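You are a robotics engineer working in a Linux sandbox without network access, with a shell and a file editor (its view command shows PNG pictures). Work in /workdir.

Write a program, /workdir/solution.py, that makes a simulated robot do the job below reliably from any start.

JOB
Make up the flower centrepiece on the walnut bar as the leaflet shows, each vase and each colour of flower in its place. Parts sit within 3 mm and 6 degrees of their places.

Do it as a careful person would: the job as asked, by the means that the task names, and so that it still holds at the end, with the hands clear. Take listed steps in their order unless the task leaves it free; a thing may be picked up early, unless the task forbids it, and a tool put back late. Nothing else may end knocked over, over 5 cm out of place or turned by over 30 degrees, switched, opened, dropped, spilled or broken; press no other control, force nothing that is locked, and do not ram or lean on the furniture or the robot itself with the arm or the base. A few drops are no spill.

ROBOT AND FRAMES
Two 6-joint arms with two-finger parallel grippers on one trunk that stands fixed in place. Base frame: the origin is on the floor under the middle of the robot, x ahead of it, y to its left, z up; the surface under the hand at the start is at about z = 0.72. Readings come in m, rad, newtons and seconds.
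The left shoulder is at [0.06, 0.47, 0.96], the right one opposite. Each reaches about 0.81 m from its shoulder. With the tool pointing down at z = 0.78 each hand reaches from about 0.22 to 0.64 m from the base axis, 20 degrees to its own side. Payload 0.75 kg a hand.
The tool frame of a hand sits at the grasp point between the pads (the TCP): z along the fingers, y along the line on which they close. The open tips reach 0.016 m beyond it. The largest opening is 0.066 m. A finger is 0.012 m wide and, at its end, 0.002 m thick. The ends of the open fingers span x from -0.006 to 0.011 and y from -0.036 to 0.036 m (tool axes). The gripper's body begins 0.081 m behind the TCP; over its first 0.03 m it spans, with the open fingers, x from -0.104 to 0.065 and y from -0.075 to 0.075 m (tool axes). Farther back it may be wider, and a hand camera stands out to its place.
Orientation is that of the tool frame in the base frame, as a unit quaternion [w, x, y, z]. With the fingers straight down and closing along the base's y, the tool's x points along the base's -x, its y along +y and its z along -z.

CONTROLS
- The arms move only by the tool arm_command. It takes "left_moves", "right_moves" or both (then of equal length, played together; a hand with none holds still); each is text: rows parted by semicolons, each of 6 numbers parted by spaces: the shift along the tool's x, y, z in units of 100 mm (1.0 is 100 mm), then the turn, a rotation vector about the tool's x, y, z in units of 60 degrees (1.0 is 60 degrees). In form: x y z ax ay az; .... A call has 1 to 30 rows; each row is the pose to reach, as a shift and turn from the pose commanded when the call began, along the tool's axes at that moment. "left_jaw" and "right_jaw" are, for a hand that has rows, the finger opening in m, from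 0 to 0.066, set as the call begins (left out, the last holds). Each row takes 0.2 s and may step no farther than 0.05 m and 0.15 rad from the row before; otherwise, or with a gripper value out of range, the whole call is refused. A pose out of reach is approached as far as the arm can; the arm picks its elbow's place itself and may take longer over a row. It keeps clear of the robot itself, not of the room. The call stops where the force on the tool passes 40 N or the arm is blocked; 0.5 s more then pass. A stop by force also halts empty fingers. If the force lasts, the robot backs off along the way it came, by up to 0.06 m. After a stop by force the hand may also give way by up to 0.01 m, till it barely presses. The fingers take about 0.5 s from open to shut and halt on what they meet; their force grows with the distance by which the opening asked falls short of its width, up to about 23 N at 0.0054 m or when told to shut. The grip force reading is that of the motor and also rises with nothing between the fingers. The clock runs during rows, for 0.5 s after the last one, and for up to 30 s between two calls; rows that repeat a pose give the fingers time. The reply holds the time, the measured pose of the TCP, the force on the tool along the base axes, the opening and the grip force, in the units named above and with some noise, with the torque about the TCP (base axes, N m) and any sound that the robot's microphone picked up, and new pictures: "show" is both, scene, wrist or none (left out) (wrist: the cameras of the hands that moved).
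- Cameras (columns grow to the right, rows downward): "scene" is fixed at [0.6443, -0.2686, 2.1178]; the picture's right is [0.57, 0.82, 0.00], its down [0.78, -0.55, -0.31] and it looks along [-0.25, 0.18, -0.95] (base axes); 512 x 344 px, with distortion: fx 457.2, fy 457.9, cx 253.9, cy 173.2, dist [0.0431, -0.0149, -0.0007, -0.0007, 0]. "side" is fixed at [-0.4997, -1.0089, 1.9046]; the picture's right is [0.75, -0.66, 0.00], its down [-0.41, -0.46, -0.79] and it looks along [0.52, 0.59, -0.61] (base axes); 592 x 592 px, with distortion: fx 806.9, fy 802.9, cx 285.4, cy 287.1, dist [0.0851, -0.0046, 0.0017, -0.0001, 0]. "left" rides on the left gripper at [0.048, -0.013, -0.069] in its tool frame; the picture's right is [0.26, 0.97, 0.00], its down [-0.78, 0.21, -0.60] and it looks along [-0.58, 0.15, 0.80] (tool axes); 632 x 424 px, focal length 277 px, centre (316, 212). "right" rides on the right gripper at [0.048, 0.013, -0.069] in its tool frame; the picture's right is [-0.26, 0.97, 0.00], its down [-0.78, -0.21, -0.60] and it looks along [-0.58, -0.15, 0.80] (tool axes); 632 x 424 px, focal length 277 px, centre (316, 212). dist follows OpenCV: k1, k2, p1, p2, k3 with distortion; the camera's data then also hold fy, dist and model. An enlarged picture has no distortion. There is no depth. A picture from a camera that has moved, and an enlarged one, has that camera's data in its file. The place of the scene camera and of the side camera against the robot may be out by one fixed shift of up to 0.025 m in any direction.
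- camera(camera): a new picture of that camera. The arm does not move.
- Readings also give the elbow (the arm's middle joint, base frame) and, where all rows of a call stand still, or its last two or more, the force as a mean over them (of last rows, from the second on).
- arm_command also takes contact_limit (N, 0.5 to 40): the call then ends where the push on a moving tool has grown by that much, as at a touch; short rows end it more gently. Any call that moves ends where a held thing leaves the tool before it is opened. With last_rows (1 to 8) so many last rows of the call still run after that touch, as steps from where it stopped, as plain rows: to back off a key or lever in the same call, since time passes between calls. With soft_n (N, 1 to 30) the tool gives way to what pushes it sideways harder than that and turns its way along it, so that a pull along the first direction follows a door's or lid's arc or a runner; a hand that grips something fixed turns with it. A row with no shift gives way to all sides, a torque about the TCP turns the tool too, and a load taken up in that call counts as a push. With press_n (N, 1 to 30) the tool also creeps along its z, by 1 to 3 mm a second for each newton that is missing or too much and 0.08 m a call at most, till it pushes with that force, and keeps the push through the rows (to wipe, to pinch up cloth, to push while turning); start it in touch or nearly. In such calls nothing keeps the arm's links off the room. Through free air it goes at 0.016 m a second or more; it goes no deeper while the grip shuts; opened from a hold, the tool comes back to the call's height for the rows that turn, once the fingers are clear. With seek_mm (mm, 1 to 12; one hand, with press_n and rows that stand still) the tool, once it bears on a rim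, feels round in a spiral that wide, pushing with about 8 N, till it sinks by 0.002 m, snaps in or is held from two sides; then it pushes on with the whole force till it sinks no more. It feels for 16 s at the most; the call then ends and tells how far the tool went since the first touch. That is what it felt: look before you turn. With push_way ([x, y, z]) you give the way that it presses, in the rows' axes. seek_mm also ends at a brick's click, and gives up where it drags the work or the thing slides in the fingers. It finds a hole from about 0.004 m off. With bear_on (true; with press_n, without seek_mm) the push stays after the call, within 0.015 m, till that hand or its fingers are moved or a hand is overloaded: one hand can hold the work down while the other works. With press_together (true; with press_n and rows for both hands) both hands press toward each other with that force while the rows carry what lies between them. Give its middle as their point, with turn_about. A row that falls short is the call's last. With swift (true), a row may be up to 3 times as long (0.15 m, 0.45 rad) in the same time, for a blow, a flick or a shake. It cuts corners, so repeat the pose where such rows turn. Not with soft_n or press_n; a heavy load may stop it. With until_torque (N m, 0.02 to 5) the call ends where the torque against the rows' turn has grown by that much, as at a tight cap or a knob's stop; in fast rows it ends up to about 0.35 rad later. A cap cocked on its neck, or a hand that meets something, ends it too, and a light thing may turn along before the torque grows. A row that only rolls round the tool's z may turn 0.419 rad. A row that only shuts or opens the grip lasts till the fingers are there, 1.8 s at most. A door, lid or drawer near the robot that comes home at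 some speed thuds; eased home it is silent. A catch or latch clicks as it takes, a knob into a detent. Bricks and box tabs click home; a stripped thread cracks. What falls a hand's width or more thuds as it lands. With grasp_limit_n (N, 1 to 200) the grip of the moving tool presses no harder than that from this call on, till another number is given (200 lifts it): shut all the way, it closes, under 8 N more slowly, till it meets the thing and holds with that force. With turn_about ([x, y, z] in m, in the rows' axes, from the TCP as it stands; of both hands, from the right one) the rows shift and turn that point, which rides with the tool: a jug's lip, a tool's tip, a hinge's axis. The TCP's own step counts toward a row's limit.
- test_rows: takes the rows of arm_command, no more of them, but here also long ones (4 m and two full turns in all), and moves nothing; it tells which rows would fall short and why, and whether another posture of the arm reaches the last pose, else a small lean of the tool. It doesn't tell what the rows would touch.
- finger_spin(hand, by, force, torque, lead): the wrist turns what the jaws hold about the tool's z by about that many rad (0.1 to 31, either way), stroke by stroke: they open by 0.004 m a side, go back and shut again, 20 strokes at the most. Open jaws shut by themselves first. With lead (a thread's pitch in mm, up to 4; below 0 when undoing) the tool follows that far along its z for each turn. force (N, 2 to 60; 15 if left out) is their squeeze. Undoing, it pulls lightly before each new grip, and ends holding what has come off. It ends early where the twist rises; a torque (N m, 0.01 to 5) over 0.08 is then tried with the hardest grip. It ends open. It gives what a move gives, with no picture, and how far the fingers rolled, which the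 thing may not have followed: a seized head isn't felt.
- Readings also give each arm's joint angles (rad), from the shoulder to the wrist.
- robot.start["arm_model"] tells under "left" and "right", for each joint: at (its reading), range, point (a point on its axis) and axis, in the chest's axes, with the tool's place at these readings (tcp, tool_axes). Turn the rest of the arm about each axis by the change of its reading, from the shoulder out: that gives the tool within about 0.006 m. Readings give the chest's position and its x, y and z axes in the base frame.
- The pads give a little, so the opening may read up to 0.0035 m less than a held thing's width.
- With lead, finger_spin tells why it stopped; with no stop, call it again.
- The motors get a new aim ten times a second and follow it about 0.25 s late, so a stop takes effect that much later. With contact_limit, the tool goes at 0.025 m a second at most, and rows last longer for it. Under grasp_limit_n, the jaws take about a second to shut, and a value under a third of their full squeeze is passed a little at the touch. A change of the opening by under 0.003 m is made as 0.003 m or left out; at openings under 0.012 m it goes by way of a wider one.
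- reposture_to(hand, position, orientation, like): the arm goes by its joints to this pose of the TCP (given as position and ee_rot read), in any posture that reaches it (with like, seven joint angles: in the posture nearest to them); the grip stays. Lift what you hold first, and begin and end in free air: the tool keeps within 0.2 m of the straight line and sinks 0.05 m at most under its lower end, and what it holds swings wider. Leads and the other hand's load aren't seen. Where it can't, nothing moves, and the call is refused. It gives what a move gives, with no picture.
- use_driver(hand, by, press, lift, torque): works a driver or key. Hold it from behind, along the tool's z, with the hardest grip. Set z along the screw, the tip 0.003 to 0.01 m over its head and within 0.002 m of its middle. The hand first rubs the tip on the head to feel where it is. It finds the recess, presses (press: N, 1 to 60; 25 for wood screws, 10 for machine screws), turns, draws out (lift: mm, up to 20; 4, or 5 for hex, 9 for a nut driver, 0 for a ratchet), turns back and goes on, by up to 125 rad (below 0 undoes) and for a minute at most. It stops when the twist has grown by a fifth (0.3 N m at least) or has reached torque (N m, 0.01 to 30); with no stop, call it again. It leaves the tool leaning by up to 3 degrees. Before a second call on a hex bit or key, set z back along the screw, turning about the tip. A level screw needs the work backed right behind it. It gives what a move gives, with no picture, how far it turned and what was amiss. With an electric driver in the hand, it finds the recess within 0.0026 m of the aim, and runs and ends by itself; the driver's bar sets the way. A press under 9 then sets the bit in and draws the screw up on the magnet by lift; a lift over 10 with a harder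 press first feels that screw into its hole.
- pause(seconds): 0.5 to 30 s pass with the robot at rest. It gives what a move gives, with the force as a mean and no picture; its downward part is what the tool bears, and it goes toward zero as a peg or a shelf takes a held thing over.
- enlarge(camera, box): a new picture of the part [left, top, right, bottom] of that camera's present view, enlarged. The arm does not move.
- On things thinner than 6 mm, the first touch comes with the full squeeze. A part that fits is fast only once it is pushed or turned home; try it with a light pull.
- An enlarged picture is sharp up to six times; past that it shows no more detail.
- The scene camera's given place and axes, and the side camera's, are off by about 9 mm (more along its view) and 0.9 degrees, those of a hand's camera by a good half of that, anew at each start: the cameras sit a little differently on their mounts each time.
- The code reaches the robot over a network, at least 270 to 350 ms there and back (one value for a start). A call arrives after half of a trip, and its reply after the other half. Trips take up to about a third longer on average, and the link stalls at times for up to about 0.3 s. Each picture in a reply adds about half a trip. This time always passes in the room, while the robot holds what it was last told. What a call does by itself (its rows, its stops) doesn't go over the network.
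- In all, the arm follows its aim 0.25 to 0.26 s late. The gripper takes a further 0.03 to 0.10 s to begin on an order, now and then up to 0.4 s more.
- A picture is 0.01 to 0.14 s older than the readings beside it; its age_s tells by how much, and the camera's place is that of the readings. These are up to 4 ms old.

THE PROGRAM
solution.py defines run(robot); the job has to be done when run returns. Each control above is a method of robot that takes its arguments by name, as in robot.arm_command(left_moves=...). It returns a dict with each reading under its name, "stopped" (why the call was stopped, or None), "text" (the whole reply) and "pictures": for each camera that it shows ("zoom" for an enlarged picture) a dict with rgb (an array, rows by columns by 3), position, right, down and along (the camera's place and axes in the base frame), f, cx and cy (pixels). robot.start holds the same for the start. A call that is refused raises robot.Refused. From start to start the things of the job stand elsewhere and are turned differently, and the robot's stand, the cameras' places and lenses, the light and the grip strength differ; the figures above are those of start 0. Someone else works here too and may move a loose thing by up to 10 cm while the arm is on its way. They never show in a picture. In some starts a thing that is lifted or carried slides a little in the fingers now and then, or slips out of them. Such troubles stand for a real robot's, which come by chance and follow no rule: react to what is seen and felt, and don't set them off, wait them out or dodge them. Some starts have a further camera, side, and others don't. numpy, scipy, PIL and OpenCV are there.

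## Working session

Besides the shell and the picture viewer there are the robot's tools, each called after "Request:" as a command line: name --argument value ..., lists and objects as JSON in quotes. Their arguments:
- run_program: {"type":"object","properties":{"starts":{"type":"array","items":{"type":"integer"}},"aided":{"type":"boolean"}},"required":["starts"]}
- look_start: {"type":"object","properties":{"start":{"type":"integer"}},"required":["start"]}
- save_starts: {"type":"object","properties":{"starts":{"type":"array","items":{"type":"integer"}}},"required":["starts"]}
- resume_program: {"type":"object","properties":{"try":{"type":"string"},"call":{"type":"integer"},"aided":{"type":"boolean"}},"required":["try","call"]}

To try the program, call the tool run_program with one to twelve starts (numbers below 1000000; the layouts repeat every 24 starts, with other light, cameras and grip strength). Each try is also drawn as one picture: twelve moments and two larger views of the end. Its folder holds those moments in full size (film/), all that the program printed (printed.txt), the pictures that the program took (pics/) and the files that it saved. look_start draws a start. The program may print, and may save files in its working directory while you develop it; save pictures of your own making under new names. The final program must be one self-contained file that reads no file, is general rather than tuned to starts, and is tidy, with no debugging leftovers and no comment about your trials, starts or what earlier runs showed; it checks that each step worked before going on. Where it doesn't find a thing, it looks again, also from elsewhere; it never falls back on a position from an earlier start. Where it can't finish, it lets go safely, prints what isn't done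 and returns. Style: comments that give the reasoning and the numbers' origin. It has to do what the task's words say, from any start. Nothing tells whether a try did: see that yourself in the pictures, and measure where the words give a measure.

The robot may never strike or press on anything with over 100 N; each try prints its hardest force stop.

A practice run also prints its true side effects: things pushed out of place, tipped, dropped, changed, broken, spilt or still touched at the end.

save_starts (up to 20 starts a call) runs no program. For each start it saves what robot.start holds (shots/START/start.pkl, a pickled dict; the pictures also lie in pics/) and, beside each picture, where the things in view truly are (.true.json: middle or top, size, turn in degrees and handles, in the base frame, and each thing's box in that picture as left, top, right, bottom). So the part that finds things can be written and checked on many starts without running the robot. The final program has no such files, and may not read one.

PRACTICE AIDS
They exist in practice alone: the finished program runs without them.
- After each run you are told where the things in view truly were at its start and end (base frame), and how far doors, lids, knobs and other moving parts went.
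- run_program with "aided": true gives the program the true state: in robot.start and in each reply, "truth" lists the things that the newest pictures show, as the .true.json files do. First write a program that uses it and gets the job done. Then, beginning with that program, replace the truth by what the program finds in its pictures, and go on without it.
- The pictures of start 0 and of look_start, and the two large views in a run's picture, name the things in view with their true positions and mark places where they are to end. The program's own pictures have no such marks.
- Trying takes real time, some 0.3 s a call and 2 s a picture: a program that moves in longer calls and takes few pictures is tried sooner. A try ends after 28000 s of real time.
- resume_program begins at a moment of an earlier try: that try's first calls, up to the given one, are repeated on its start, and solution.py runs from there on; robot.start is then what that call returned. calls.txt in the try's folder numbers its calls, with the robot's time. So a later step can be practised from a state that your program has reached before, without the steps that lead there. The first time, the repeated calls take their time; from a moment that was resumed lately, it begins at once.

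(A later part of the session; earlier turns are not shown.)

```bash
cd /workdir && cat src/a_head.py src/j_skills.py
```

```text
"""Make up the flower centrepiece on the walnut bar.

The leaflet's steps, in order: three tall vases, four short vases, three candle cups, three
tealights, then the red, the yellow and the white flowers.

The sockets leave half a millimetre of play, far less than the error of the arms' readings, so
the program first calibrates both arms and all cameras on the bar, whose shape is known.  Parts
are found by the scene camera, measured again by the hand that takes them, and watched from the
side by the other hand while they go in.  What one hand cannot both take and place goes to the
other by way of the table or, a flower, in the air.  Each part is measured once it has been let
go, and the whole work again at the end; what sits badly is set anew, what has fallen is sought.

Everything is measured in the same way: a model's outline is pulled onto the edges in pictures,
and the share of its points that then lie within a pixel of an edge tells whether the thing is
there.  That share is 0.8 to 1 for a thing in plain view, and about a half by chance.

The file runs from the bottom up: arms, pictures, things, calibration, the view from above,
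planning, moving about, taking and placing, and last the job.  Lengths are in metres and angles
in radians, unless degrees are named.  Sockets count from 0 here, and from 1 in what is printed.
"""
import collections
import copy
import itertools

import cv2
import numpy as np
from scipy.linalg import block_diag
from scipy.spatial.transform import Rotation

UP = np.array([0.0, 0.0, 1.0])
TABLE = 0.72  # the calibration ties the world frame to the table top at this height


class Setback(Exception):
    """A step did not work out; the job looks at the table again and makes a new plan."""


class Replan(Exception):
    """What has just been measured is not as the plan assumed."""


def unit(v):
    return v / np.maximum(np.linalg.norm(v, axis=-1, keepdims=True), 1e-12)


def norm(v):
    return np.linalg.norm(v, axis=-1)


def turn(axis, angle):
    """Rotation matrices about coordinate axis 0, 1 or 2, for one angle or an array of them."""
    angle = np.asarray(angle, float)
    i, j = (axis + 1) % 3, (axis + 2) % 3
    m = np.zeros(angle.shape + (3, 3))
    m[..., axis, axis] = 1
    m[..., i, i] = m[..., j, j] = np.cos(angle)
    m[..., j, i] = np.sin(angle)
    m[..., i, j] = -m[..., j, i]
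    return m


def from_rotvec(v):
    return cv2.Rodrigues(np.asarray(v, float))[0]


def to_rotvec(m):
    return Rotation.from_matrix(m).as_rotvec()


def frame_about(axis):
    """A right-handed frame whose z is the given axis; the identity for an upright one."""
    swing = np.cross(UP, axis)
    if norm(swing) < 1e-9:
        return np.eye(3) if axis[2] > 0 else turn(0, np.pi)
    return from_rotvec(unit(swing) * np.arctan2(norm(swing), axis[2]))


def angle_between(a, b):
    return np.arccos(np.clip(np.sum(unit(a) * unit(b), -1), -1, 1))


def tool_axes(heading, pitch):
    """Fingers down, then raised by pitch toward the heading; the hand's camera is underneath."""
    return turn(2, heading) @ turn(1, np.pi - np.asarray(pitch))


def bearing_of(v):
    return np.arctan2(v[..., 1], v[..., 0])


def grid(*axes):
    """All combinations of the given values, one to a row."""
    return np.stack(np.meshgrid(*axes, indexing="ij"), -1).reshape(-1, len(axes))


def ring(count):
    """Points round the level unit circle, none of them on an axis."""
    a = (np.arange(count) + 0.3) * 2 * np.pi / count
    return np.stack([np.cos(a), np.sin(a), 0 * a], 1)


def sphere(count):
    """Directions spread evenly along a spiral, each turned from the last by the golden angle."""
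    rises, turns = np.linspace(1, -1, count), 2.39996 * np.arange(count)
    out = np.sqrt(1 - rises ** 2)
    return np.stack([out * np.cos(turns), out * np.sin(turns), rises], 1)


# ------------------------------------------------------------------------- taking and placing

NO_SHIFT = np.zeros((1, 3))
LYING_RISE = 0.16  # the slope of a flower that lies on its foot and on the rim of its head
EMPTY = 0.0005  # fingers that read less than this have nothing between them, not even a stem
# A held part is in its hole if it is no farther off and tilted no more than the play and the
# measurement's error allow, with the fingertips at least that high over the rim.
IN_SOCKET, IN_RECESS = (0.0025, 0.1, -0.01), (0.0045, 0.17, 0.0015)


def around(part):
    """A few points just outside a part, to be kept in sight."""
    return np.vstack([part.foot + h * part.axis + (part.radius + 0.002) * ring(6) @ frame_about(part.axis).T
                      for h in np.linspace(part.sunk + 0.004, part.height + 0.002, 3)])


def level_shifts(most):
    steps = np.arange(-most, most + 0.0001, 0.001)
    return grid(steps, steps, [0])


def openness(view, part):
    """How much the top of a vase or cup looks like its mouth, by the edge round it and by the shade
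    in it: up to 0.8 for a foot, from 1.1 for a mouth."""
    out = ring(32) @ frame_about(part.axis).T
    mouth = Outline([(part.top + part.mouth * out, np.cross(part.axis, out), out, 0, True)])
    within = part.top + np.linspace(0.3, 1, 6)[:, None, None] * (part.radius - 0.0028) * out
    dark, light = np.percentile(sample(lightness(view, 0.7), view.project(within)), [8, 92])
    return edge_scores(view, edge_directions(view), mouth, True, NO_SHIFT)[0] / 32 + light - dark


class Worker(Workplace):
    """The single things that the hands can do with a part, each checked by pictures."""

    def find_in_vase(self, views, part):
        """Search the poses that a flower can have with its foot on the bottom of its vase."""
        upright = part.at(self.seat("flower", part.place).foot, UP)

        def possible(flower, shifts):
            ends = flower.foot + np.outer([0, BORE_DEPTH], flower.axis) - upright.foot
            return norm((ends + shifts[:, None])[..., :2]).max(1) < STEM_PLAY + 0.002
        return self.search_tips(views, upright, BORE_DEPTH, 0.18, level_shifts(0.006), possible)

    def slide_along(self, seen, views, spread):
        """A stem looks the same all along, so a measured flower is also tried farther up and down."""
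        part = seen.part
        if part.kind != "flower":
            return seen
        shifts = np.outer(np.arange(-0.028, 0.0281, 0.001), part.axis)
        shift = shifts[np.argmax(sum(
            edge_scores(view, edge_directions(view, max(1.0, 0.0005 * view.scale(part.middle))),
                        part.outline(view.eye), True, shifts, 0.35) for view in views))]
        if norm(shift) < 0.0015:
            return seen
        note("slide along", 1000 * shift @ part.axis)  #DBG
        return better(seen, self.measure(part.at(part.foot + shift, part.axis), views, spread))

    def locate(self, part, views, group):
        """Measure a part at rest.  Its group shares the error that the scene camera left."""
        found = self.search(views, [group], level_shifts(0.014))
        seen, tip = found[group.index(part)], 0.002 if part.axis[2] == 1 else 0.03
        if part.kind == "flower" and part.place is not None:
            seen = self.find_in_vase(views, part)
        elif part.kind == "flower" and not part.stray:  # from above only its head was seen, and it leans by 3 degrees
            seen, tip = self.search_tips(views, seen, HEART_HEIGHT, 0.075, level_shifts(0.004)), 0.03
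        spread = [0.003, 0.003, 0.0007, tip, tip]
        measured = self.measure(seen, views, spread)
        if part.stray:
            measured = self.slide_along(better(measured, self.measure(part, views, spread, WIDE)), views, spread)
        share, seen, _ = measured
        if share < 0.55:
            self.missed.append(part)
            part.lost = True
            raise Setback("the %s is not where it was" % part.kind)
        note("locate", (1000 * (seen.foot - part.foot)).round(1), share)  #DBG
        for known, moved in zip(group, found):
            known.foot = moved.foot
        part.foot, part.axis = seen.foot, seen.axis

    def find_stray(self, part, above, point):
        """Measure a part that has fallen any way round, where a picture from above has its colour."""
        arm = min(self.arms, key=lambda arm: norm(point - arm.shoulder))
        bearing = bearing_of(point - arm.shoulder)
        reach = part.height - 0.01 if part.kind == "flower" else 0.06  # how far it may extend from there
        targets = point + np.vstack([0.7 * reach * ring(8), np.outer([0, 0, 0.5, 1], reach * UP)])
        unknown = [Box(point, np.eye(3), [0.8 * reach, 0.8 * reach, reach])]
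        views = [self.watch(arm, targets, bearing + aside, 0.75, unknown) for aside in (-0.65, 0.65)]
        part = self.fit_stray(part, above, point, views)
        return self.right_way_round(part, views) if part and part.mouth else part

    def right_way_round(self, part, views):
        """Which end of a fallen vase or cup is the open one shows only from an end."""
        def awkward(way):
            offset = part.middle - way[0].shoulder
            return way[1].axis @ (offset - UP) + norm(offset)
        self.parts.append(part)  # it hides its own far end
        try:
            for arm, end in sorted(itertools.product(self.arms, [part, part.flipped()]), key=awkward)[:3]:
                face = end.top + 0.003 * end.axis + 0.7 * end.radius * ring(8) @ frame_about(end.axis).T
                view = self.watch(arm, face, bearing_of(end.axis), 0.4 + 0.6 * abs(end.axis[2]))
                if (unit(view.eye - end.top) @ end.axis > 0.3 and view.inside(view.project(face), 12).all()
                        and self.hidden_from(view, end)(face).mean() < 0.3):
                    end = self.measure(end, views + [view], [0.003] * 3 + [0.03] * 2).part
                    note("NB mouth", openness(view, end))  #DBG
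                    return end if openness(view, end) > 0.97 else end.flipped()
        finally:
            self.parts.remove(part)
        note("NB no end seen")  #DBG
        return part

    def resting_poses(self, part, above, point):
        """The part in all directions, its coloured middle on the ray from above through the point,
        each time as low on that ray as it can lie."""
        height = part.height - HEAD_HEIGHT / 2 if part.kind == "flower" else part.height / 2
        ray = np.array([on_level(above, point, z) for z in np.arange(TABLE + 0.14, TABLE, -0.003)])
        under = [thing for thing in self.things() if thing.distance(ray).min() < part.height]
        for axis in sphere(3000 if part.kind == "flower" else 1200):
            points = ray[:, None] + part_points(part.at(-height * axis, axis))[::2]
            gap = np.minimum(points[..., 2] - TABLE, nearest(under, points) if under else 1.0).min(1)
            for level in np.flatnonzero((gap[:-1] > -0.003) & (gap[1:] <= -0.003)):
                yield part.at(ray[level] - height * axis, axis)

    @staticmethod
    def level_poses(part, above, point):
        """The part standing either way up or lying all round, on the table and on the bar."""
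        flower = part.kind == "flower"
        height = 0.09 if flower else part.height / 2
        lying = unit(ring(120 if flower else 72) + flower * LYING_RISE * UP)
        for axis, floor in itertools.product([UP, -UP, *lying], (TABLE, BAR_TOP)):
            lowest = part_points(part.at(-height * axis, axis))[:, 2].min()
            yield part.at(on_level(above, point, floor - lowest) - height * axis, axis)

    def has_room(self, part):
        """Whether a part can lie so: not in the table or in another part, and in the bar or the
        block only with an end that fits their holes.  The block's box is up to 0.008 too large."""
        points = part_points(part)
        heights = (points - part.foot) @ part.axis
        body = points[(heights > 0.035) & ((heights < part.height - 0.025) | (part.kind == "flower"))]
        return (points[:, 2].min() > TABLE - 0.005 and nearest(self.parts, points).min() > -0.002
                and nearest([self.bar, self.block or self.bar], body).min(initial=0) > -0.008)

    def likely_poses(self, part, above, point, views, step):
        """Five level poses and five others, all unlike, that a coarse search favours."""
        flower = part.kind == "flower"
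        thick = copy.copy(part)
        thick.radius = max(part.radius, 0.004)  # a thicker stem is harder to miss
        around_level = level_shifts(0.016 if flower else 0.009) * step / 0.001
        near = np.arange(-3, 4) * step
        sinks = np.outer(np.arange(-0.003, 0.004 if flower else 0.017, 0.003), unit(point - above.eye))  # into a socket
        around_resting = (grid(near, near, [0]) + sinks[:, None]).reshape(-1, 3)
        likely = []
        for poses, shifts in ((self.level_poses, around_level), (self.resting_poses, around_resting)):
            count = len(likely) + 5
            for found, in self.ranking(views, [[pose] for pose in poses(thick, above, point)], shifts, coarse=step):
                apart = [norm(found.foot - other.foot) + norm(found.top - other.top) for other in likely]
                if len(likely) < count and min(apart, default=1) > 0.018:
                    likely.append(part.at(found.foot, found.axis))
        return likely

    def fit_stray(self, part, above, point, views):
        """Measure the likeliest of the poses that a fallen part can have near the point."""
        snap("stray", self, part, above, point, views)  #DBG
        flower = part.kind == "flower"
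        telling = [view.by_green() if flower else view for view in views + [above]]
        step, spread = 0.003 if flower else 0.002, [0.003] * 3 + [0.05] * 2
        shifts = grid(*[np.arange(-2, 3) * step / 2] * 3)
        fits = [self.measure(self.search_tips(telling[:-1], start, part.height / 2, 0.1, shifts), views, spread)
                for start in self.likely_poses(part, above, point, telling, step)]
        _S['fits'] = fits  #DBG
        seen = better(Measured(0, part, 1), *[fit for fit in fits if self.has_room(fit.part)])
        if flower:
            seen = self.slide_along(seen, views, spread)
        else:
            seen = better(seen, self.measure(seen.part.flipped(), views, spread, WIDE))
        note("NB stray", part.kind, seen.part.middle.round(3), seen.part.axis.round(2), seen.share)  #DBG
        # An empty socket passes for a cup, and any straight edge for a stem, but for their colours.
        shares = colour_shares(views + [above], seen.part)
        colour = max((colour for kind, colour in missing(self.parts) if kind == part.kind), key=shares.get)
        if shares[colour] > 0.3:
            seen.part.colour = colour
        return seen.part if seen.share > (0.66 if shares[colour] > 0.15 else 0.85) else None

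    def take(self, part, grasp, heading):
        """Look at a part from above, measure it again from close by, grip it and lift it clear."""
        arm = grasp.arm
        # One picture tells little of a thin stem or a fallen part, so the first is from another side.
< truncated lines 295-346 >
... a socket is near, against the bar.  Tells whether it has slid."""
        views = self.both_views(arm, arm.carried()) + list(more)
        part = arm.carried()
        if arm.width < EMPTY:
            raise Setback("the %s is no longer in the fingers" % part.kind)
        if socket is not None:
            views = self.align(views, socket, part)
        spread = [0.002] * 3 + [0.03] * 2
        seen = self.measure(part, views, spread, WIDE)

        def tipped(start):  # the pads may have tipped it, a flower's narrow head by much
            most = 0.3 if part.kind == "flower" else 0.12
            start = self.search_tips(views, start, arm.grasp.height, most, 2 * level_shifts(0.001))
            return self.measure(start, views, spread)
        if seen.share < 0.78:
            seen = better(seen, tipped(part))
        if seen.share < 0.75:  # it may have slid between the pads and turned about the line that joins them
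            tcp, axes = arm.pose()
            pivot = tcp + axes @ arm.grasp.pads
            turns = [from_rotvec(angle * axes[:, 1]) for angle in sorted(np.arange(-0.9, 0.91, 0.025), key=abs)]
            steps = np.arange(-0.021, 0.0211, 0.001)
            found, = self.search(views, [[part.at(pivot + r @ (part.foot - pivot), r @ part.axis)] for r in turns],
                                 grid(steps, [0], steps) @ axes.T)
            seen = better(seen, self.measure(found, views, spread), tipped(found))
        if not part.sunk:
            seen = self.slide_along(seen, views, spread)
        if seen.share < 0.5:
            raise Setback("the %s cannot be made out in the fingers" % part.kind)
        slid = norm(seen.part.foot - part.foot) > 0.004 or angle_between(seen.part.axis, part.axis) > 0.09
        part.foot, part.axis = seen.part.foot, seen.part.axis
        arm.hold(part)
        return slid

    def stand_by(self, grasp, goal, heading):
        """Bring the other hand's camera to where it sees from the side what this grasp does at the goal."""
        targets = [goal.foot + (goal.sunk + h) * UP + (goal.radius + 0.003) * ring(6) for h in (0.003, 0.018, 0.03)]
        self.watch(self.other(grasp.arm), np.vstack(targets), heading + np.pi / 2, 0.45, grasp.solids(goal, heading))

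    def bring_over(self, arm, goal, heading, axis=UP):
        """Hold the part over its goal, with a gap in case it has slid down in the fingers on the way."""
        self.travel(arm, arm.solve(*arm.grasp.pose(goal.foot + (goal.sunk + 0.022) * UP, heading, axis)))
        arm.held.sunk = 0.0
        self.stand_by(arm.grasp, goal, heading)
        if self.check_grip(arm, goal.place):
            raise Replan()

    def let_go(self, arm):
        """Open wider than planned where there is room, and back off."""
        solids = self.things(arm.held) + arm_solids(self.other(arm))
        path = arm.way_back(BACK_OFF)[::2]
        least = min(clearance(arm, path, arm.grasp.release, solids).min() - 0.0005, 0.005)
        widths = np.minimum(arm.grasp.release + np.array([0.012, 0.008, 0.004, 0]), JAW_MAX)
        arm.held = None
        self.back_off(arm, next(width for width in widths if clearance(arm, path, width, solids).min() > least))

    @staticmethod
    def set_down(arm, level):
        """Lower the held part till its foot bears lightly on that level: 2 mm on is about 0.3 N."""
        drop = arm.carried().foot[2] - level + 0.002
        arm.follow(arm.shifted(arm.grasp.foot, np.linspace(0.2, 1, 5)[:, None] * -drop * UP, (0, 1, 1)), free=False)

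    def stand_down(self, arm, goal, heading):
        """Stand the held part on the table."""
        part = arm.held
        self.bring_over(arm, goal, heading)
        arm.glide(*arm.grasp.pose(goal.foot + 0.005 * UP, heading), 0.004)
        arm.home_in(*arm.grasp.pose(goal.foot + 0.005 * UP, heading), 0.002, arm.grasp.foot, 4)
        self.set_down(arm, TABLE)
        note("stood", (1000 * (arm.carried().foot - goal.foot)).round(1), np.degrees(part.axis[:2]).round(1))  #DBG
        self.let_go(arm)
        part.foot[2], part.axis = TABLE, UP

    def insert(self, arm, goal, heading, lean):
        """Put the held vase, cup or tealight into its hole.

        The play is less than the arm's own scatter.  So the part is leant, its low edge is dipped
        into the hole a little short of the far wall and slid against that wall with about 1 N;
        the rim centres it and it drops in.  Only then is it stood upright and lowered.
        """
        part, grasp = arm.held, arm.grasp
        way = np.sign(lean) * unit((goal.foot - arm.shoulder) * [1, 1, 0])
        axis = unit(UP + abs(lean) * way)
        depth = LOWERED[part.kind]
        self.bring_over(arm, goal, heading, axis)

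        def mouth():
            return self.seat(part.kind, goal.place).foot + goal.sunk * UP

        def state(tag):  #DBG
            F = turn(2, arm.q[0])  #DBG
            note(tag, (1000 * (arm.carried().foot - mouth()) @ F).round(1), np.degrees(part.axis @ F)[:2].round(1))  #DBG
        note("insert", part.kind, goal.place, arm.side, lean, arm.q.round(2))  #DBG
        for _ in range(5):
            arm.glide(*grasp.pose(mouth() + 0.006 * UP - 0.0025 * way, heading, axis), 0.004)
            if self.check_grip(arm, goal.place):
                raise Replan()
            arm.home_in(*grasp.pose(mouth() + 0.005 * UP - 0.0025 * way, heading, axis), [0.001, 0.0005, 0.002],
                        grasp.foot, 14)
            state("home")  #DBG
            down = (mouth()[2] - min(LOWERED[part.kind] + 0.0015, 0.0065) - arm.carried().foot[2]) * UP
            shifts = [share * down for share in (0.2, 0.4, 0.6, 0.8, 1, 1)]
            shifts += [down + slide * way for slide in np.linspace(0.0006, 0.006, 10)]
            arm.follow(arm.shifted(grasp.foot, shifts, (0, 1, 1)), free=False)
            state("slid")  #DBG
            if (mouth() - arm.carried().foot)[2] > 0.002:
                if part.kind == "tealight":
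                    depth = self.ease_back(arm, mouth() + 0.001 * way)
                else:
                    arm.glide(*grasp.pose(mouth() - depth * UP, heading), 0.003, free=False)
                state("upright")  #DBG
                part.sunk = (mouth() - arm.carried().foot)[2]
                self.check_grip(arm, goal.place)
                state("seen")  #DBG
                off = arm.carried().foot - mouth()
                most_off, most_tilt, least_tip = IN_RECESS if part.kind == "tealight" else IN_SOCKET
                if (off[2] < -0.4 * depth and norm(off[:2]) < most_off and part.axis[2] > np.cos(most_tilt)
                        and arm.lowest_tip() - mouth()[2] > least_tip):
                    note("inserted", part.kind, goal.place, _)  #DBG
                    return
            self.draw_out(arm, mouth()[2])
        raise Setback("the %s would not go in" % part.kind)

    @staticmethod
    def ease_back(arm, mouth):
        """Leave a tealight leaning in the mouth of its cup.  It lies down by itself, but a fingertip
        under the rim would wedge in the cup.  Returns how deep it is to be."""
        depth = min(LOWERED["tealight"], arm.lowest_tip() - arm.carried().foot[2] - 0.0035)
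        for _ in range(3):
            back = mouth - depth * UP - arm.carried().foot
            arm.follow(arm.shifted(arm.grasp.foot, [back / 2, back], (0, 1, 1)), free=False)
            if arm.lowest_tip() > mouth[2] + 0.0025:
                break
        return depth

    def plant(self, arm, goal, heading):
        """Put the held flower's stem into its vase."""
        self.bring_over(arm, goal, heading)
        note("insert", "flower", goal.place, arm.side, 0, arm.q.round(2))  #DBG
        arm.glide(*arm.grasp.pose(self.seat("flower", goal.place).foot + (BORE_DEPTH + 0.008) * UP, heading), 0.004)
        if self.check_grip(arm, goal.place):
            raise Replan()
        mouth = self.seat("flower", goal.place).foot + BORE_DEPTH * UP
        arm.home_in(*arm.grasp.pose(mouth + 0.006 * UP, heading), 0.0015, arm.grasp.foot, 6)
        self.poise(arm, goal, heading)

    def reseat(self, part, grasp, heading):
        """Take hold of a flower that leans too much, and poise it anew without drawing it out."""
        goal = self.seat("flower", part.place)
        note("NB reseat", part.place, grasp.name, np.degrees(heading).round())  #DBG
        self.come_near(part, grasp, heading)
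        self.stand_by(grasp, goal, heading)
        if not self.judge(part, self.both_views(grasp.arm, goal), 0):
            self.locate(part, [grasp.arm.look()], [part])
        self.close_on(part, grasp, heading)
        part.place = None
        self.poise(grasp.arm, goal, heading)

    def poise(self, arm, goal, heading):
        """Hold the flower in its vase as it is to be let go, its foot 1 mm over the bottom."""
        part, grasp = arm.held, arm.grasp
        # Were it to lean toward a pad, it would follow that pad and roll off it round the rim.
        way = turn(2, heading)[:, 0]
        axis = unit(UP + FLOWER_LEAN * np.sign(way @ goal.axis) * way)

        def bottom():
            return self.seat("flower", goal.place).foot

        def state(tag):  #DBG
            note(tag, (1000 * (arm.carried().foot - bottom()) @ self.bar.axes).round(1), np.degrees(part.axis @ self.bar.axes)[:2].round(1))  #DBG
        part.sunk = BORE_DEPTH - 0.006
        for left in range(4, -1, -1):
            arm.glide(*grasp.pose(bottom() + 0.006 * UP + 0.05 * axis * [1, 1, 0], heading, axis), 0.005)
            self.check_grip(arm, goal.place)
            state("lowered")  #DBG
            off, lean = arm.carried().foot - bottom(), part.axis * [1, 1, 0]
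            if norm(off[:2]) > 0.007 or off[2] > 0.02:
                self.draw_out(arm, bottom()[2] + BORE_DEPTH)
                raise Setback("the stem missed the vase")
            # The wrist does not set the lean to better than 0.01, so the foot is placed to suit it.
            if abs(norm(lean) - FLOWER_LEAN) < 0.011 or not left:
                tcp, axes = arm.pose()
                shift = min(STEM_AT_RIM - BORE_DEPTH * norm(lean), 0.002) * unit(lean) + 0.001 * UP - off
                if arm.home_in(tcp + shift, axes, 0.0007, grasp.foot, 16):
                    break
        state("home")  #DBG
        note("inserted", part.kind, goal.place, 0)  #DBG

    @staticmethod
    def draw_out(arm, level):
        """Raise the held part along its axis till its foot is clear over that level."""
        part = arm.carried()
        tcp, axes = arm.pose()
        part.sunk = 0.0
        arm.glide(tcp + max(level + 0.008 - part.foot[2], 0.002) * part.axis, axes, 0.004, free=False)

    def judge(self, part, views, most_tilt):
        """Measure a part that was left at its place, and note whether it sits as it should.

        Tells whether it could be made out.
        """
        views = self.align(views, part.place, part)
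        goal = self.seat(part.kind, part.place)
        part.sunk, spread = goal.sunk, [0.002, 0.002, 0.002, 0.05, 0.05]
        if part.kind == "flower":
            seen = self.measure(self.find_in_vase(views, part), views, [0.002, 0.002, 0.0007, 0.05, 0.05])
        else:
            seen = self.measure(part.at(goal.foot, UP), views, spread)
            if seen.share < 0.7:  # it may have caught on the rim
                rises = grid([0], [0], np.arange(0, goal.sunk + 0.001, 0.001))
                found = self.search_tips(views, part.at(goal.foot, UP), 0, 0.24, rises)
                seen = better(seen, self.measure(found, views, spread))
        off, tilt = seen.part.foot - goal.foot, angle_between(seen.part.axis, UP)
        clear = seen.share > 0.6 and seen.doubt < 0.018 and norm(off[:2]) < STEM_PLAY + 0.002
        note("END" if clear else "unclear", part.kind, part.place, (1000 * off @ self.bar.axes).round(1), np.degrees(seen.part.axis @ self.bar.axes)[:2].round(1), seen.share)  #DBG
        if clear:
            # The job allows 3 mm; a part that has caught on something stands higher than that.
            part.seated = abs(off[2]) < 0.0025 and norm(off[:2]) < 0.003 and tilt < np.radians(most_tilt)
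            now = goal if part.seated and part.kind != "flower" else seen.part
            part.foot, part.axis = now.foot, now.axis
        return clear

    def inspect(self, parts, most_tilt):
        """Judge placed parts with both hands' cameras, from the front left and the front right.

        The hands stay where they are as long as all looks well from there.  A part that cannot be
        made out from three pairs of places is taken to be lost.
        """
        in_position = False
        for index in sorted({part.place for part in parts}, key=lambda index: (index < 7, index)):
            here = [part for part in parts if part.place == index]
            middle = self.bar.socket(index) + (max(part.top[2] for part in here) - BAR_TOP) / 2 * UP
            for stance in [None] * in_position + [(0.7, 0.55), (0.5, 0.35), (0.95, 0.75)]:
                if stance:
                    targets, (aside, slope) = np.vstack([around(part) for part in here]), stance
                    for arm in self.arms:
                        self.watch(arm, targets, self.bar.ahead - aside * arm.out, slope)
                views = [arm.look(middle, 2 * (middle[2] - BAR_TOP) + 0.08) for arm in self.arms]
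                here = [part for part in here if not (self.judge(part, views, most_tilt) and (part.seated or stance))]
                if not here:
                    break
            in_position = True
            for part in here:
                note("NB gone", part.kind, part.place)  #DBG
                part.seated, part.lost = False, True
            if here:  # what it stood in may have gone with it
                self.inspect([part for part in self.parts if part.place == index and not part.lost], most_tilt)

    def hand_over(self, giver, spot, heading, grasp):
        """Pass the held part to the other hand, in the air, where it lies as spot does."""
        part, taker = giver.held, grasp.arm
        pose = giver.grasp.pose(spot.foot, heading, spot.axis)
        self.travel(giver, giver.solve(*pose))
        self.watch(taker, around(giver.carried()), bearing_of(pose[1][:, 1]), 0.35)
        if self.check_grip(giver):
            raise Replan()
        giver.home_in(*giver.grasp.pose(spot.foot, heading, spot.axis), 0.004, tries=2)
        solids = self.things(part) + giver.grasp.solids(part, heading)
        merit, heading = best_heading(grasp.merits(part, grasp.opening, solids))
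        note("hand over", merit, grasp.name, giver.grasp.name, spot.axis.round(1))  #DBG
        if merit < 0:
            raise Setback("no room to take the %s over" % part.kind)
        side_view = taker.look()
        self.come_near(part, grasp, heading)
        if self.check_grip(giver, more=[side_view]):
            raise Replan()
        self.close_on(part, grasp, heading)
        self.let_go(giver)
```

```bash
cd /workdir && cat src/k_job.py
```

```text
# ------------------------------------------------------------------------------------- the job

# The tilt in degrees at which a part is set anew.  The job allows 6, but a flower's foot creeps, so
# that its tilt grows by a twentieth in 100 s.
FRESH_TILT, LAST_TILTS = 4.4, (5.2, 5.2, 5.4, 5.4, 5.6, 5.6, 6.0)
# Beyond this distance from the shoulder, few grips can still reach a socket.
EASY_REACH, MOST_PULL = 0.71, 0.042
MOST_SETBACKS = 12  # at one step
NAMES = {"tall": "tall vase", "short": "short vase", "cup": "candle cup", "flower": "{} flower"}
Option = collections.namedtuple("Option", "merit grasp heading lean")
# With a spot, the part is first stood down there or, with the giver's heading too, handed over there.
Plan = collections.namedtuple("Plan", "merit part taking leaving spot heading", defaults=[0.0] + [None] * 5)


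def best_of(*plans):
    return max(plans, key=lambda plan: plan.merit)


class Job(Worker):
    """What to do next, by which plan, and what to do when that fails."""

    def __init__(self, robot):
        super().__init__(robot)
        self.table = None  # an outline within which there surely is table
        self.blame = collections.Counter()  # for the part at hand: what has been tried in vain
        self.trying, self.bar_at_first = None, None
        self.upset = self.informed = False  # whether the last move ended in a Setback, or in a Replan
        self.in_order = None  # the last view from above in which no part was missing
        self.lost = []  # the missing parts, as they were last known
        self.blanks = []  # where a fallen part has been looked for
        self.unsure = []  # parts that were put in their places but could not be made out there
        # A fit or a search also fails, for want of points, on a picture that shows nothing of use.
        self.troubles = (Setback, robot.Refused, ValueError, IndexError, cv2.error)

    def first_sight(self):
        """The bar as the scene camera shows it, or else a hand from high over everything."""
        bar = spot_bar(self.camera.look())
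        for arm in self.arms:
            if bar is None:
                arm.follow(arm.swing(arm.q, arm.solve(np.array([0.31, 0.05 * arm.out, 1.02]), tool_axes(0, 0.2))))
                bar = spot_bar(arm.look())
                arm.follow(arm.swing(arm.q, arm.parked()))
        if bar is None:
            raise Setback("the bar is not to be seen")
        return bar

    def prepare(self):
        """Find the bar, calibrate the arms and the cameras on it, and take stock."""
        for arm in self.arms:
            arm.settle_at(arm.parked())
        calibration = Calibration(self.arms, self.first_sight())
        self.bar = calibration.from_above()
        self.camera.calibrate(self.bar)
        self.survey()
        # Now that the obstacles are known, add the low and rolled postures that the work will need.
        sockets = self.bar.over_sockets()
        for arm in self.arms:
            bearing = bearing_of(self.bar.top - arm.shoulder)
            for aside, slope in ((-1.4, 0.8), (-0.9, 0.35), (0, 0.35), (0.9, 0.35), (1.4, 0.8)):
                view = self.watch(arm, sockets, bearing + aside * arm.out, slope)
                calibration.add(view, self.hidden_from(view, self.bar))
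            self.park(arm)
        self.bar = calibration.settle()
        self.bar_at_first = self.bar.top
        self.camera.calibrate(self.bar)
        # The table's edges are not known, but it surely lies between the things that stand on it.
        corners = [self.bar.top + self.bar.axes @ (BAR_HALF * [x, y, 0]) for x in (-1, 1) for y in (-1, 1)]
        feet = [part.foot + part.radius * out for part in self.parts for out in ring(8)]
        self.table = cv2.convexHull(np.array(corners + feet, np.float32)[:, :2].copy())

    def holder(self):
        return next((arm for arm in self.arms if arm.held), None)

    def find_bar(self):
        """Check from above that the bar is where it was; if it does not show there, look for it all
        over, and at last with a free hand."""
        before = self.bar
        for anywhere in (False, True):
            bar = spot_bar(self.camera.look(), self.bar.filled) if anywhere else self.bar
            if bar:
                self.set_bar(bar)
                view = self.camera.look(bar.top, 0.42)
                sights = [Sight(lambda x, m=model: (view, m(x)), range(3), self.hidden_from(view, thing))
                          for thing, model in self.bar_models(self.parts)]
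                agreed, shown, x, _ = fit_near_or_far(sights, firm([0.005, 0.005, 0.02]))
                note("find_bar" if not anywhere else "NB bar moved", agreed, shown, (1000 * x).round(1))  #DBG
                if agreed > 0.5 * shown:
                    if anywhere or norm(x * [1, 1, 0.15]) > 0.002:  # else the hands' measurement is better
                        self.set_bar(bar.moved(x))
                    return
        self.set_bar(before)
        arm = next(arm for arm in self.arms if not arm.held)
        note("NB bar by hand")  #DBG
        self.align([self.watch(arm, before.over_sockets(), before.ahead, 0.8)], MIDDLE_CUP, None)
        self.park(arm)

    def survey(self):
        """Look at the table from above with both arms out of the way."""
        self.park(*self.arms)
        self.find_bar()
        self.lost += [part for part in self.parts if part.lost]
        known = [part for part in self.parts if not part.lost and (part.place is not None or part.stray)]
        loose = [part.top for part in self.parts if part not in known]
        for points in [loose] * bool(loose) + [None]:
            view = self.camera.overview(self.bar, points)
            self.block = spot_block(view, self.bar) or self.block
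            self.leaflet = self.leaflet or spot_leaflet(view, self.bar)
            self.parts = known + self.upright_in(view, known)
            if not missing(self.parts):
                self.in_order, self.lost, self.blanks = view, [], []
                break
        self.set_bar(self.bar)
        note("survey", points is None, len(self.parts), dict(collections.Counter(p.colour or p.kind for p in self.parts if p.place is None)))  #DBG
        self.view = view  #DBG
        if missing(self.parts) and self.table is not None:
            for kind, colour in missing(self.parts):
                self.hunt(Part(kind, UP, colour=colour), view)
            self.park(*self.arms)

    def upright_in(self, view, known):
        return spot_parts(view, self.bar, self.block, self.leaflet, known, self.missed)

    def hunt(self, part, overview):
        """Look for a part that does not stand on the table: in its place if it was last known there,
        then wherever something new or its colour shows, from above and at last to the hands."""
        note("NB hunt", part.kind, part.colour)  #DBG
        lost = [other for other in self.lost if (other.kind, other.colour) == (part.kind, part.colour)]
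        for kind, colour, index in self.to_do():
            seat = self.seat(kind, index)
            seat.colour = colour
            if any((other.kind, other.colour) == (kind, colour) and norm((seat.foot - other.foot)[:2]) < 0.025
                   for other in lost) and not any((p.kind, p.place) == (kind, index) for p in self.parts):
                self.parts.append(seat)
                self.inspect([seat], FRESH_TILT)
                if not seat.lost:
                    return
                self.parts.remove(seat)
        for view in itertools.chain([overview], self.sweep() if self.setbacks > 1 else []):
            self.block = self.block or spot_block(view, self.bar)
            self.parts += self.upright_in(view, self.parts)
            if (part.kind, part.colour) not in missing(self.parts):
                return
            masks = [turned_up(view, self.in_order, self.bar)] if self.in_order and view is overview else []
            ranked = [(rank, point) for mask in [coloured_like(view, part.kind, part.colour)] + masks
                      for rank, point in enumerate(spot_strays(view, mask, part, self.bar, self.things()))]
            for _ in ranked[:3]:  # first what both tests show, last what has been tried
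                _, point = min(ranked, key=lambda r: r[0] - 3 * sum(norm(r[1] - other) < 0.02 for _, other in ranked)
                               + 9 * sum(norm(r[1] - other) < 0.008 for other in self.blanks))
                self.blanks.append(point)
                found = self.find_stray(part, view, point)
                if found:
                    found.stray = True
                    self.parts.append(found)
                    return
        for part in lost * (self.setbacks > 3):  # it is nowhere else, so the work goes on round it
            if (part.kind, part.colour, part.place) in self.to_do():
                part.lost, part.seated = False, True
                self.parts.append(part)
                self.unsure.append(part)
                return

    def sweep(self):
        """Pictures of the whole table, piece by piece, by the hands' cameras."""
        for aside in (0.36, 0.12, -0.12, -0.36):
            arm = self.arms[int(aside < 0)]
            middle = np.array([self.bar.top[0] - 0.03, self.bar.top[1] + aside, TABLE])
            yield self.watch(arm, middle + 0.17 * ring(8), 0.0, 1.0)

    def draw_bar_near(self):
        """If the far sockets are at the end of the arms' reach, pull the bar nearer by the wall
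        before its middle cup socket, but by well under the 0.05 that things may be moved."""
        bar, way = self.bar, -self.bar.axes[:, 1]
        far = max(min(norm((bar.socket(index) - arm.shoulder)[:2]) for arm in self.arms) for index in range(7))
        pull = min((far - EASY_REACH) / 0.8, MOST_PULL - norm(bar.top - self.bar_at_first))
        front = bar.top + grid(np.linspace(-1, 1, 40), [-1], [-1]) * BAR_HALF @ bar.axes.T
        while pull > 0 and nearest(self.things(bar), front + pull * way).min() < 0.018:
            pull -= 0.002
        if pull < 0.015:
            return
        ways = []
        for arm, pitch in itertools.product(self.arms, np.radians([20, 30, 40, 50])):
            axes = tool_axes(bar.place[2] + np.pi * (arm.out < 0), pitch)
            tips = bar.top + 0.0547 * way - 0.009 * UP + 0.007 * unit(axes[:, 2] * [1, 1, 0])
            tcp = tips - axes @ [FINGER_MIDDLE, 0, FINGER_TIP]
            q = np.array([arm.solve(tcp + shift, axes) for shift in (0, 0.03 * UP, pull * way / 2, pull * way)])
            if clearance(arm, q, 0.03, self.things(bar)).min() > 0.003:
                ways.append((min(arm.room(q).min(), 0.2) - 0.3 * pitch, arm, tcp, axes))
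        _, arm, tcp, axes = max(ways, key=lambda w: w[0], default=(0, None, None, None))
        if arm is None or arm.room(arm.solve(tcp, axes)) < 0:
            return
        self.travel(arm, arm.solve(tcp + 0.03 * UP, axes), jaw=0.03)
        self.align([arm.look()], MIDDLE_CUP, None)
        tcp = tcp + self.bar.top - bar.top
        arm.glide(tcp, axes, 0.005)
        arm.home_in(tcp, axes, 0.0015)
        arm.set_jaw(0)
        note("NB pull", arm.side, pull, arm.width, (1000 * (arm.pose()[0] - tcp)).round(1))  #DBG
        # The soft arm lags behind its aim, but with a long lead the bar would stick and then jump.
        # The hand lifts a little, and twists against the turn that the waist's giving way brings.
        for lead in (0, 0.007, 0.013) * (0.007 < arm.width < 0.018):
            miss = tcp + pull * way - arm.pose()[0]
            note("pulling", (1000 * miss).round(1), arm.width)  #DBG
            if miss @ way > 0.004:
                aside = np.clip(miss @ bar.axes[:, 0], -lead, lead) * bar.axes[:, 0]
                twisted = turn(2, -0.1 * arm.out) @ axes
                arm.glide(tcp + (pull + lead) * way + aside + 0.005 * UP, twisted, 0.003, free=False)
        arm.follow([arm.q], free=False)
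        arm.set_jaw(0.03)
        self.set_bar(self.bar.moved(np.r_[(arm.pose()[0] - tcp)[:2], 0]))
        arm.glide(arm.pose()[0] + 0.03 * UP, axes)
        self.survey()
        note("NB pulled", (1000 * (self.bar.place - bar.place)).round(1))  #DBG
        if norm(self.bar.top - bar.top) < pull - 0.012:
            raise Setback("the bar has not come along")

    def options(self, part, grasps, leaving, *without):
        """The ways of taking a part, or of leaving it there, the best first."""
        holder = self.holder()
        if holder and part is holder.held:
            return [Option(1.0, grasp, None, 0.0) for grasp in grasps if grasp is holder.grasp]
        solids = self.things(part, holder and holder.held, *without)
        lean, planting = 0.0, leaving and part.place is not None and part.kind == "flower"
        if leaving and part.place is not None:
            lean, depth = LEAN[part.kind], LOWERED[part.kind]
            part = part.at(part.foot + (part.sunk - depth) * UP, part.axis)
            part.sunk = depth
        found = []
        for grasp in grasps:
            # Leaning inward needs less reach, but the part drops in less surely.
            for sign, worth in ((1, 1.0), (-1, 0.6))[:1 + bool(lean)]:
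                merit, heading = best_heading(grasp.merits(part, grasp.release if leaving else grasp.opening, solids,
                                                           sign * lean, self.bar.ahead if planting else None))
                if merit > 0:
                    found.append(Option(worth * self.worth(grasp, planting) * merit, grasp, heading, sign * lean))
                if merit > 0.6:
                    break
        return sorted(found, key=lambda option: -option.merit)

    def worth(self, grasp, planting):
        """Less for a grasp that has failed, and for pads that are to leave a stem, as they often flick it."""
        return grasp.worth * 0.75 ** self.blame[grasp.name] * (0.55 if planting and grasp.by_stem else 1.0)

    def grasps(self, part):
        """The grasps to be had at once: the one that a hand has on the part, or else all."""
        holder = self.holder()
        return [holder.grasp] if holder else grasps_for(self.arms, part.kind, part.stray)

    def in_place(self, part):
        """The best way of taking a flower in its vase that also suits leaving it there."""
        solids, best = self.things(part), Option(0.0, None, None, 0.0)
        leaning, upright = copy.copy(part), self.seat("flower", part.place)
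        leaning.sunk = upright.sunk = 0.0
        for grasp in self.grasps(part):
            merit, heading = best_heading(np.minimum(grasp.merits(leaning, grasp.opening, solids) * 1.5,
                                                     grasp.merits(upright, grasp.release, solids, 0.0, self.bar.ahead)))
            best = best_of(best, Option(merit * self.worth(grasp, True), grasp, heading, 0.0))
        return best

    def pair_up(self, parts, leavings):
        """The best part to take with a grasp that also suits one of the ways of leaving it."""
        best = Plan()
        for leaving, part in itertools.product(leavings, parts):
            if leaving.merit > best.merit + 0.03:
                for taking in self.options(part, [leaving.grasp], False):
                    best = best_of(best, Plan(min(leaving.merit, taking.merit + 0.1), part, taking, leaving))
        return best

    def free_spots(self, part):
        """Places on the table that both arms reach, the roomiest and nearest first."""
        spots = grid(*workplace(self.bar, 0.01), [TABLE])
        spots = spots[[cv2.pointPolygonTest(self.table, tuple(spot[:2]), True) > 0.004 for spot in spots]]
        room = nearest(self.things(), spots + 0.008 * UP) - part.radius
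        far = np.max([norm((spots - arm.shoulder)[:, :2]) for arm in self.arms], 0)
        merit = np.where(room > 0.012, np.minimum(room, 0.045) - 0.3 * far, -np.inf)
        while merit.max() > -np.inf:
            spot = spots[merit.argmax()]
            yield Part(part.kind, spot)
            merit[norm(spots - spot) < 0.025] = -np.inf

    def by_table(self, parts, leavings):
        """A first leg to a place on the table from where one of the leavings can be reached."""
        best = Plan()
        for spot in itertools.islice(self.free_spots(parts[0]), 8):
            second = self.pair_up([spot], leavings).merit
            if second > best.merit:
                first = self.pair_up(parts, self.options(spot, self.grasps(parts[0]), True))
                best = best_of(best, first._replace(merit=min(first.merit, second), spot=spot))
            if best.merit > 0.8 * min(leavings[0].merit, 0.8):
                break
        return best

    def meeting(self, part, giving, taking):
        """Where between the arms, which way round and with which heading of the giver a part is best
        passed.  Upright and low is best, if both arms can."""
        solids, spots = self.things(giving.arm.held), []
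        for middle, axis in itertools.product(grid([0.36, 0.44, 0.29], [0], [0.865, 0.925]), grid(*[[-1, 0, 1]] * 3)):
            spot = part.at(middle - part.height / 2 * unit(axis), unit(axis))
            spot.sunk = 0.0
            room = min(giving.room(spot), taking.room(spot), 0.3) if axis.any() else 0
            if room > 0 and nearest(solids, part_points(spot)).min() > 0.025:
                spots.append((room + 0.1 * spot.axis[2] - 0.3 * middle[2], spot))
        best = (0, None, None)
        for _, spot in sorted(spots, key=lambda s: -s[0])[:10]:
            merit, heading = best_heading(giving.merits(spot, giving.release, solids))
            if merit > best[0]:
                merit = min(merit, taking.merits(spot, taking.opening, solids + giving.solids(spot, heading)).max())
                best = max(best, (merit, spot, heading), key=lambda m: m[0])
            if best[0] > 0.6:
                break
        return best

    def by_hand(self, parts, leavings):
        """A first grasp on a part, from which the other hand can take it for one of the leavings."""
        plans = [Plan(min(leaving.merit, taking.merit + 0.1), part, taking, leaving)
                 for part in parts for taking in self.options(part, self.grasps(part), False)
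                 for leaving in leavings if taking.grasp.arm is not leaving.grasp.arm
                 and abs(taking.grasp.height - leaving.grasp.height) > min(0.025, 0.4 * part.height)]
        best, met = Plan(), set()
        for plan in sorted(plans, key=lambda plan: -plan.merit - 0.2 * plan.taking.merit):
            key = plan.taking.grasp.name, plan.leaving.grasp.name
            if plan.merit > best.merit + 0.05 and key not in met and len(met) < 16:
                met.add(key)
                merit, spot, heading = self.meeting(plan.part, plan.taking.grasp, plan.leaving.grasp)
                if merit > 0:
                    best = best_of(best, plan._replace(merit=min(plan.merit, merit + 0.1), spot=spot, heading=heading))
        return best

    def plan_for(self, parts, goal):
        """Straight to the goal, or else with a change of grip on the table or in the air."""
        holder, kind = self.holder(), goal.kind
        usual = grasps_for(self.arms, kind)
        leavings = self.options(goal, usual, True, *parts[:len(parts) == 1])
        if not leavings:
            return Plan()
        direct = self.pair_up(parts, self.options(goal, [holder.grasp], True) if holder else leavings)
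        relay = Plan()
        if direct.merit < 0.6 * leavings[0].merit and kind != "flower":
            relay = self.by_table(parts, leavings)
        if max(direct.merit, relay.merit) < (0.6 if kind == "flower" else 0.3) * leavings[0].merit:
            relay = best_of(relay, self.by_hand(parts, leavings))
        if direct.merit == relay.merit == 0 and self.blame["relay"] < 4:  # a handier grip, to go on from there
            relay = self.by_hand(parts, [Option(grasp.worth, grasp, None, 0.0) for grasp in usual
                                         if grasp.by_stem or kind != "flower"])
        note("=== plan", kind, parts[0].colour, goal.place, "held" if holder else "free", leavings[0].merit, "direct", direct.merit, "relay", relay.merit)  #DBG
        return direct if direct.merit >= 0.7 ** (1 + self.blame["relay"]) * relay.merit else relay

    def advance(self, kind, colour, index):
        """One move toward filling that socket: take a part, pass it on, or put it in."""
        snap("advance", self, kind, colour, index)  #DBG
        goal, holder = self.seat(kind, index), self.holder()
        alike = [part for part in self.parts if (part.kind, part.colour) == (kind, colour)]
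        askew = [part for part in alike if part.place == index]
        free = [part for part in alike if part.place is None]
        fallen = [part for part in free if part.stray][:self.setbacks < 8]  # it may lie in the others' way
        parts = [holder.held] if holder else askew or fallen or free
        if not parts:
            raise Setback("no %s is to be seen" % kind)
        if askew and kind == "flower":
            option = self.in_place(askew[0])
            note("=== in place", option.merit)  #DBG
            if option.merit > 0.05:
                self.trying = option.grasp.name
                self.reseat(askew[0], option.grasp, option.heading)
                return self.hand_off(option.grasp.arm, goal)
        plan = self.plan_for(parts, goal)
        if plan.merit == 0 and parts is fallen and not all(part.stray for part in free):  # or they in its way
            plan = self.plan_for([part for part in free if not part.stray], goal)
        if plan.merit == 0:
            self.clear_away(parts + [goal])
            raise Setback("no way to bring a %s to socket %d" % (kind, index + 1))
        self.trying = plan.taking.grasp.name
        if not holder:
            self.take(plan.part, plan.taking.grasp, plan.taking.heading)
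        elif plan.spot is None:
            if kind == "flower":
                self.plant(holder, goal, plan.leaving.heading)
            else:
                self.insert(holder, goal, plan.leaving.heading, plan.leaving.lean)
            self.hand_off(holder, goal)
        else:
            if plan.heading is None:
                self.stand_down(holder, plan.spot, plan.leaving.heading)
            else:
                self.hand_over(holder, plan.spot, plan.heading, plan.leaving.grasp)
            self.blame["relay"] += 1

    def clear_away(self, wanted):
        """Move the held part, or else a fallen one that is among the wanted ones or near them, to a
        free place where there are more ways to take it."""
        for part in self.parts:
            if part.stray and not self.holder() and nearest(wanted, part_points(part)).min() < 0.06:
                for option in self.options(part, self.grasps(part), False)[:1]:
                    self.take(part, option.grasp, option.heading)
        if self.holder():
            self.put_aside(self.holder())

    def hand_off(self, arm, goal):
        """Let go of a part at its place, and see whether it sits right."""
        part = arm.held
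        part.place, part.sunk = goal.place, goal.sunk
        self.let_go(arm)
        self.set_bar(self.bar)
        # A flower that keeps leaning is left so for now; the review comes back to it.
        most_tilt = FRESH_TILT + 0.1 * self.blame["askew"] ** 2
        if not self.judge(part, self.both_views(arm, goal), most_tilt):
            self.inspect([part], most_tilt)
        self.blame["askew"] += 1
        if part.lost or not part.seated and part.kind != "flower":
            raise Setback("the %s does not sit right" % part.kind)
        if not part.seated:
            raise Replan()

    def to_do(self):
        """The kind, colour and socket of each part that is not yet seated, in the leaflet's order."""
        done = [(part.kind, part.place) for part in self.parts if part.seated]
        return [(kind, colour, index) for kind, colour, places in STEPS for index in places
                if (kind, index) not in done]

    def recover(self):
        """After a setback: note a part that has left the fingers, and open them."""
        for arm in self.arms:
            if arm.held and arm.width < EMPTY:
                note("NB lost", arm.held.kind, arm.carried().foot.round(3), arm.width)  #DBG
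                if not self.other(arm).held:
                    arm.carried().lost, arm.held.foot[2] = True, TABLE - 0.15  # it is no longer in the hand's way
                arm.held = None
                arm.set_jaw(arm.grasp.opening)

    def persist(self, action, done):
        """Repeat an action until done() says so, or raise the setback that is one too many."""
        self.blame.clear()
        self.setbacks, self.upset, self.informed = 0, False, False
        for _ in range(80):
            try:
                if self.upset:
                    self.recover()
                self.trying = None
                action()
                self.upset = self.informed = False
                if done():
                    return
            except Replan:
                note("REPLAN")  #DBG
                self.upset, self.informed = False, True
            except self.troubles as setback:
                note("SETBACK", setback, "" if isinstance(setback, Setback) else "\nNB EXC " + _tb.format_exc())  #DBG
                self.blame[self.trying] += 1
                self.setbacks, self.upset, self.informed = self.setbacks + 1, True, False
                if self.setbacks > MOST_SETBACKS:
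                    raise
        raise Setback("a part keeps sliding in the fingers")

    def fill(self, step):
        """Look again, as far as the last move calls for it, and make the next one."""
        if self.upset and self.setbacks % 6 == 0 and self.holder():  # start afresh with a new grip
            self.put_aside(self.holder())
        if self.holder():
            if self.upset:
                self.park(self.other(self.holder()))
                self.find_bar()
        elif not self.informed:
            self.survey()
        if [step] == self.to_do()[:1]:
            self.advance(*step)

    def review(self, most_tilt):
        """Look the work over.  A flower or tealight in its place vouches for what is under it."""
        self.survey()
        topmost = [part for part in self.parts if part.seated and not part.mouth]
        self.inspect([part for part in topmost if part not in self.unsure], most_tilt)

    def work(self):
        """Fill the sockets in order and review the whole, till a review finds nothing amiss."""
        self.persist(self.prepare, lambda: True)
        dump(self)  #DBG
        self.persist(self.draw_bar_near, lambda: True)
        for most_tilt in LAST_TILTS:
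            for _ in range(30):  # the twenty parts, and some to be put right
                for step in self.to_do()[:1]:
                    self.persist(lambda: self.fill(step), lambda: [step] != self.to_do()[:1])
            note("NB inspect")  #DBG
            self.persist(lambda: self.review(most_tilt), lambda: True)
            if not self.to_do():
                break

    def leave(self):
        """Stand down what is still held, as well as that goes, and take the hands away."""
        for arm in self.arms:
            for action in (self.recover, lambda: self.put_aside(arm), lambda: self.park(arm)):
                try:
                    action()
                except self.troubles as setback:
                    print("While leaving:", setback)

    def put_aside(self, arm):
        """Set the held part down on a free place of the table, as nearly standing or lying as the
        hand can hold it there."""
        if not arm.held:
            return
        part, grasp, solids = arm.held, arm.grasp, self.things(arm.held)
        load = part_points(part.at(grasp.foot, grasp.axis))
        headings, pitches = grid(HEADINGS[::5], np.radians(np.arange(-60, 76, 5))).T
        axes = tool_axes(headings, pitches)
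        rise = axes[:, 2] @ grasp.axis
        if part.kind == "flower":
            unrest = abs(rise - LYING_RISE)
        else:
            unrest = np.minimum(abs(rise) + 0.1, np.arccos(rise.clip(-1, 1)))
        ways = []
        for spot in itertools.islice(self.free_spots(part), 10):
            tcp = spot.foot - axes @ load.mean(0)
            tcp[:, 2] = TABLE + 0.002 - (axes[:, 2] @ load.T).min(1)
            q = arm.solve(tcp, axes)
            for i in np.flatnonzero(arm.room(q) > 0.05):
                ways.append((unrest[i] + 0.03 * abs(q[i] - arm.q).max(), tcp[i], axes[i]))
        for _, tcp, axes in sorted(ways, key=lambda way: way[0]):
            q = arm.solve(tcp + np.outer([0, 0.02], UP), np.array([axes, axes]))
            hand_clear = clearance(arm, q, grasp.release, solids).min() > 0
            if hand_clear and nearest(solids, tcp + load @ axes.T).min() > 0.006:
                note("NB put aside", part.kind, tcp.round(3), (axes @ grasp.axis).round(2))  #DBG
                self.travel(arm, q[1])
                arm.glide(tcp, axes, 0.004, free=False)
                break
        arm.carried().lost = True
        self.let_go(arm)


def run(robot):
    """Do the job, end with empty hands clear of it, and say what is not done."""
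    job = Job(robot)
    try:
        job.work()
    except job.troubles as setback:
        print("Given up:", setback)
    job.leave()
    unsure = [(part.kind, part.colour, part.place) for part in job.unsure]
    for state, steps in (("Not done", job.to_do()), ("Put there, but not seen there", unsure)):
        for kind, colour, index in steps:
            print("%s: the %s at socket %d." % (state, NAMES.get(kind, kind).format(colour), index + 1))
    if not job.to_do() and not unsure:
        print("The centrepiece is made up.")
```

```bash
cd /workdir && grep -n "" runs/032_start103/notes.txt | awk 'length<260' | sed -n '/@109[0-9]/,$p' | head -5; wc runs/032_start103/notes.txt; cat runs/032_start103/printed.txt | tail -20
```

```text
 1419 15738 89499 runs/032_start103/notes.txt
Given up: no way to bring a short to socket 3
Not done: the short vase at socket 3.
Not done: the white flower at socket 3.
Not done: the white flower at socket 5.
```

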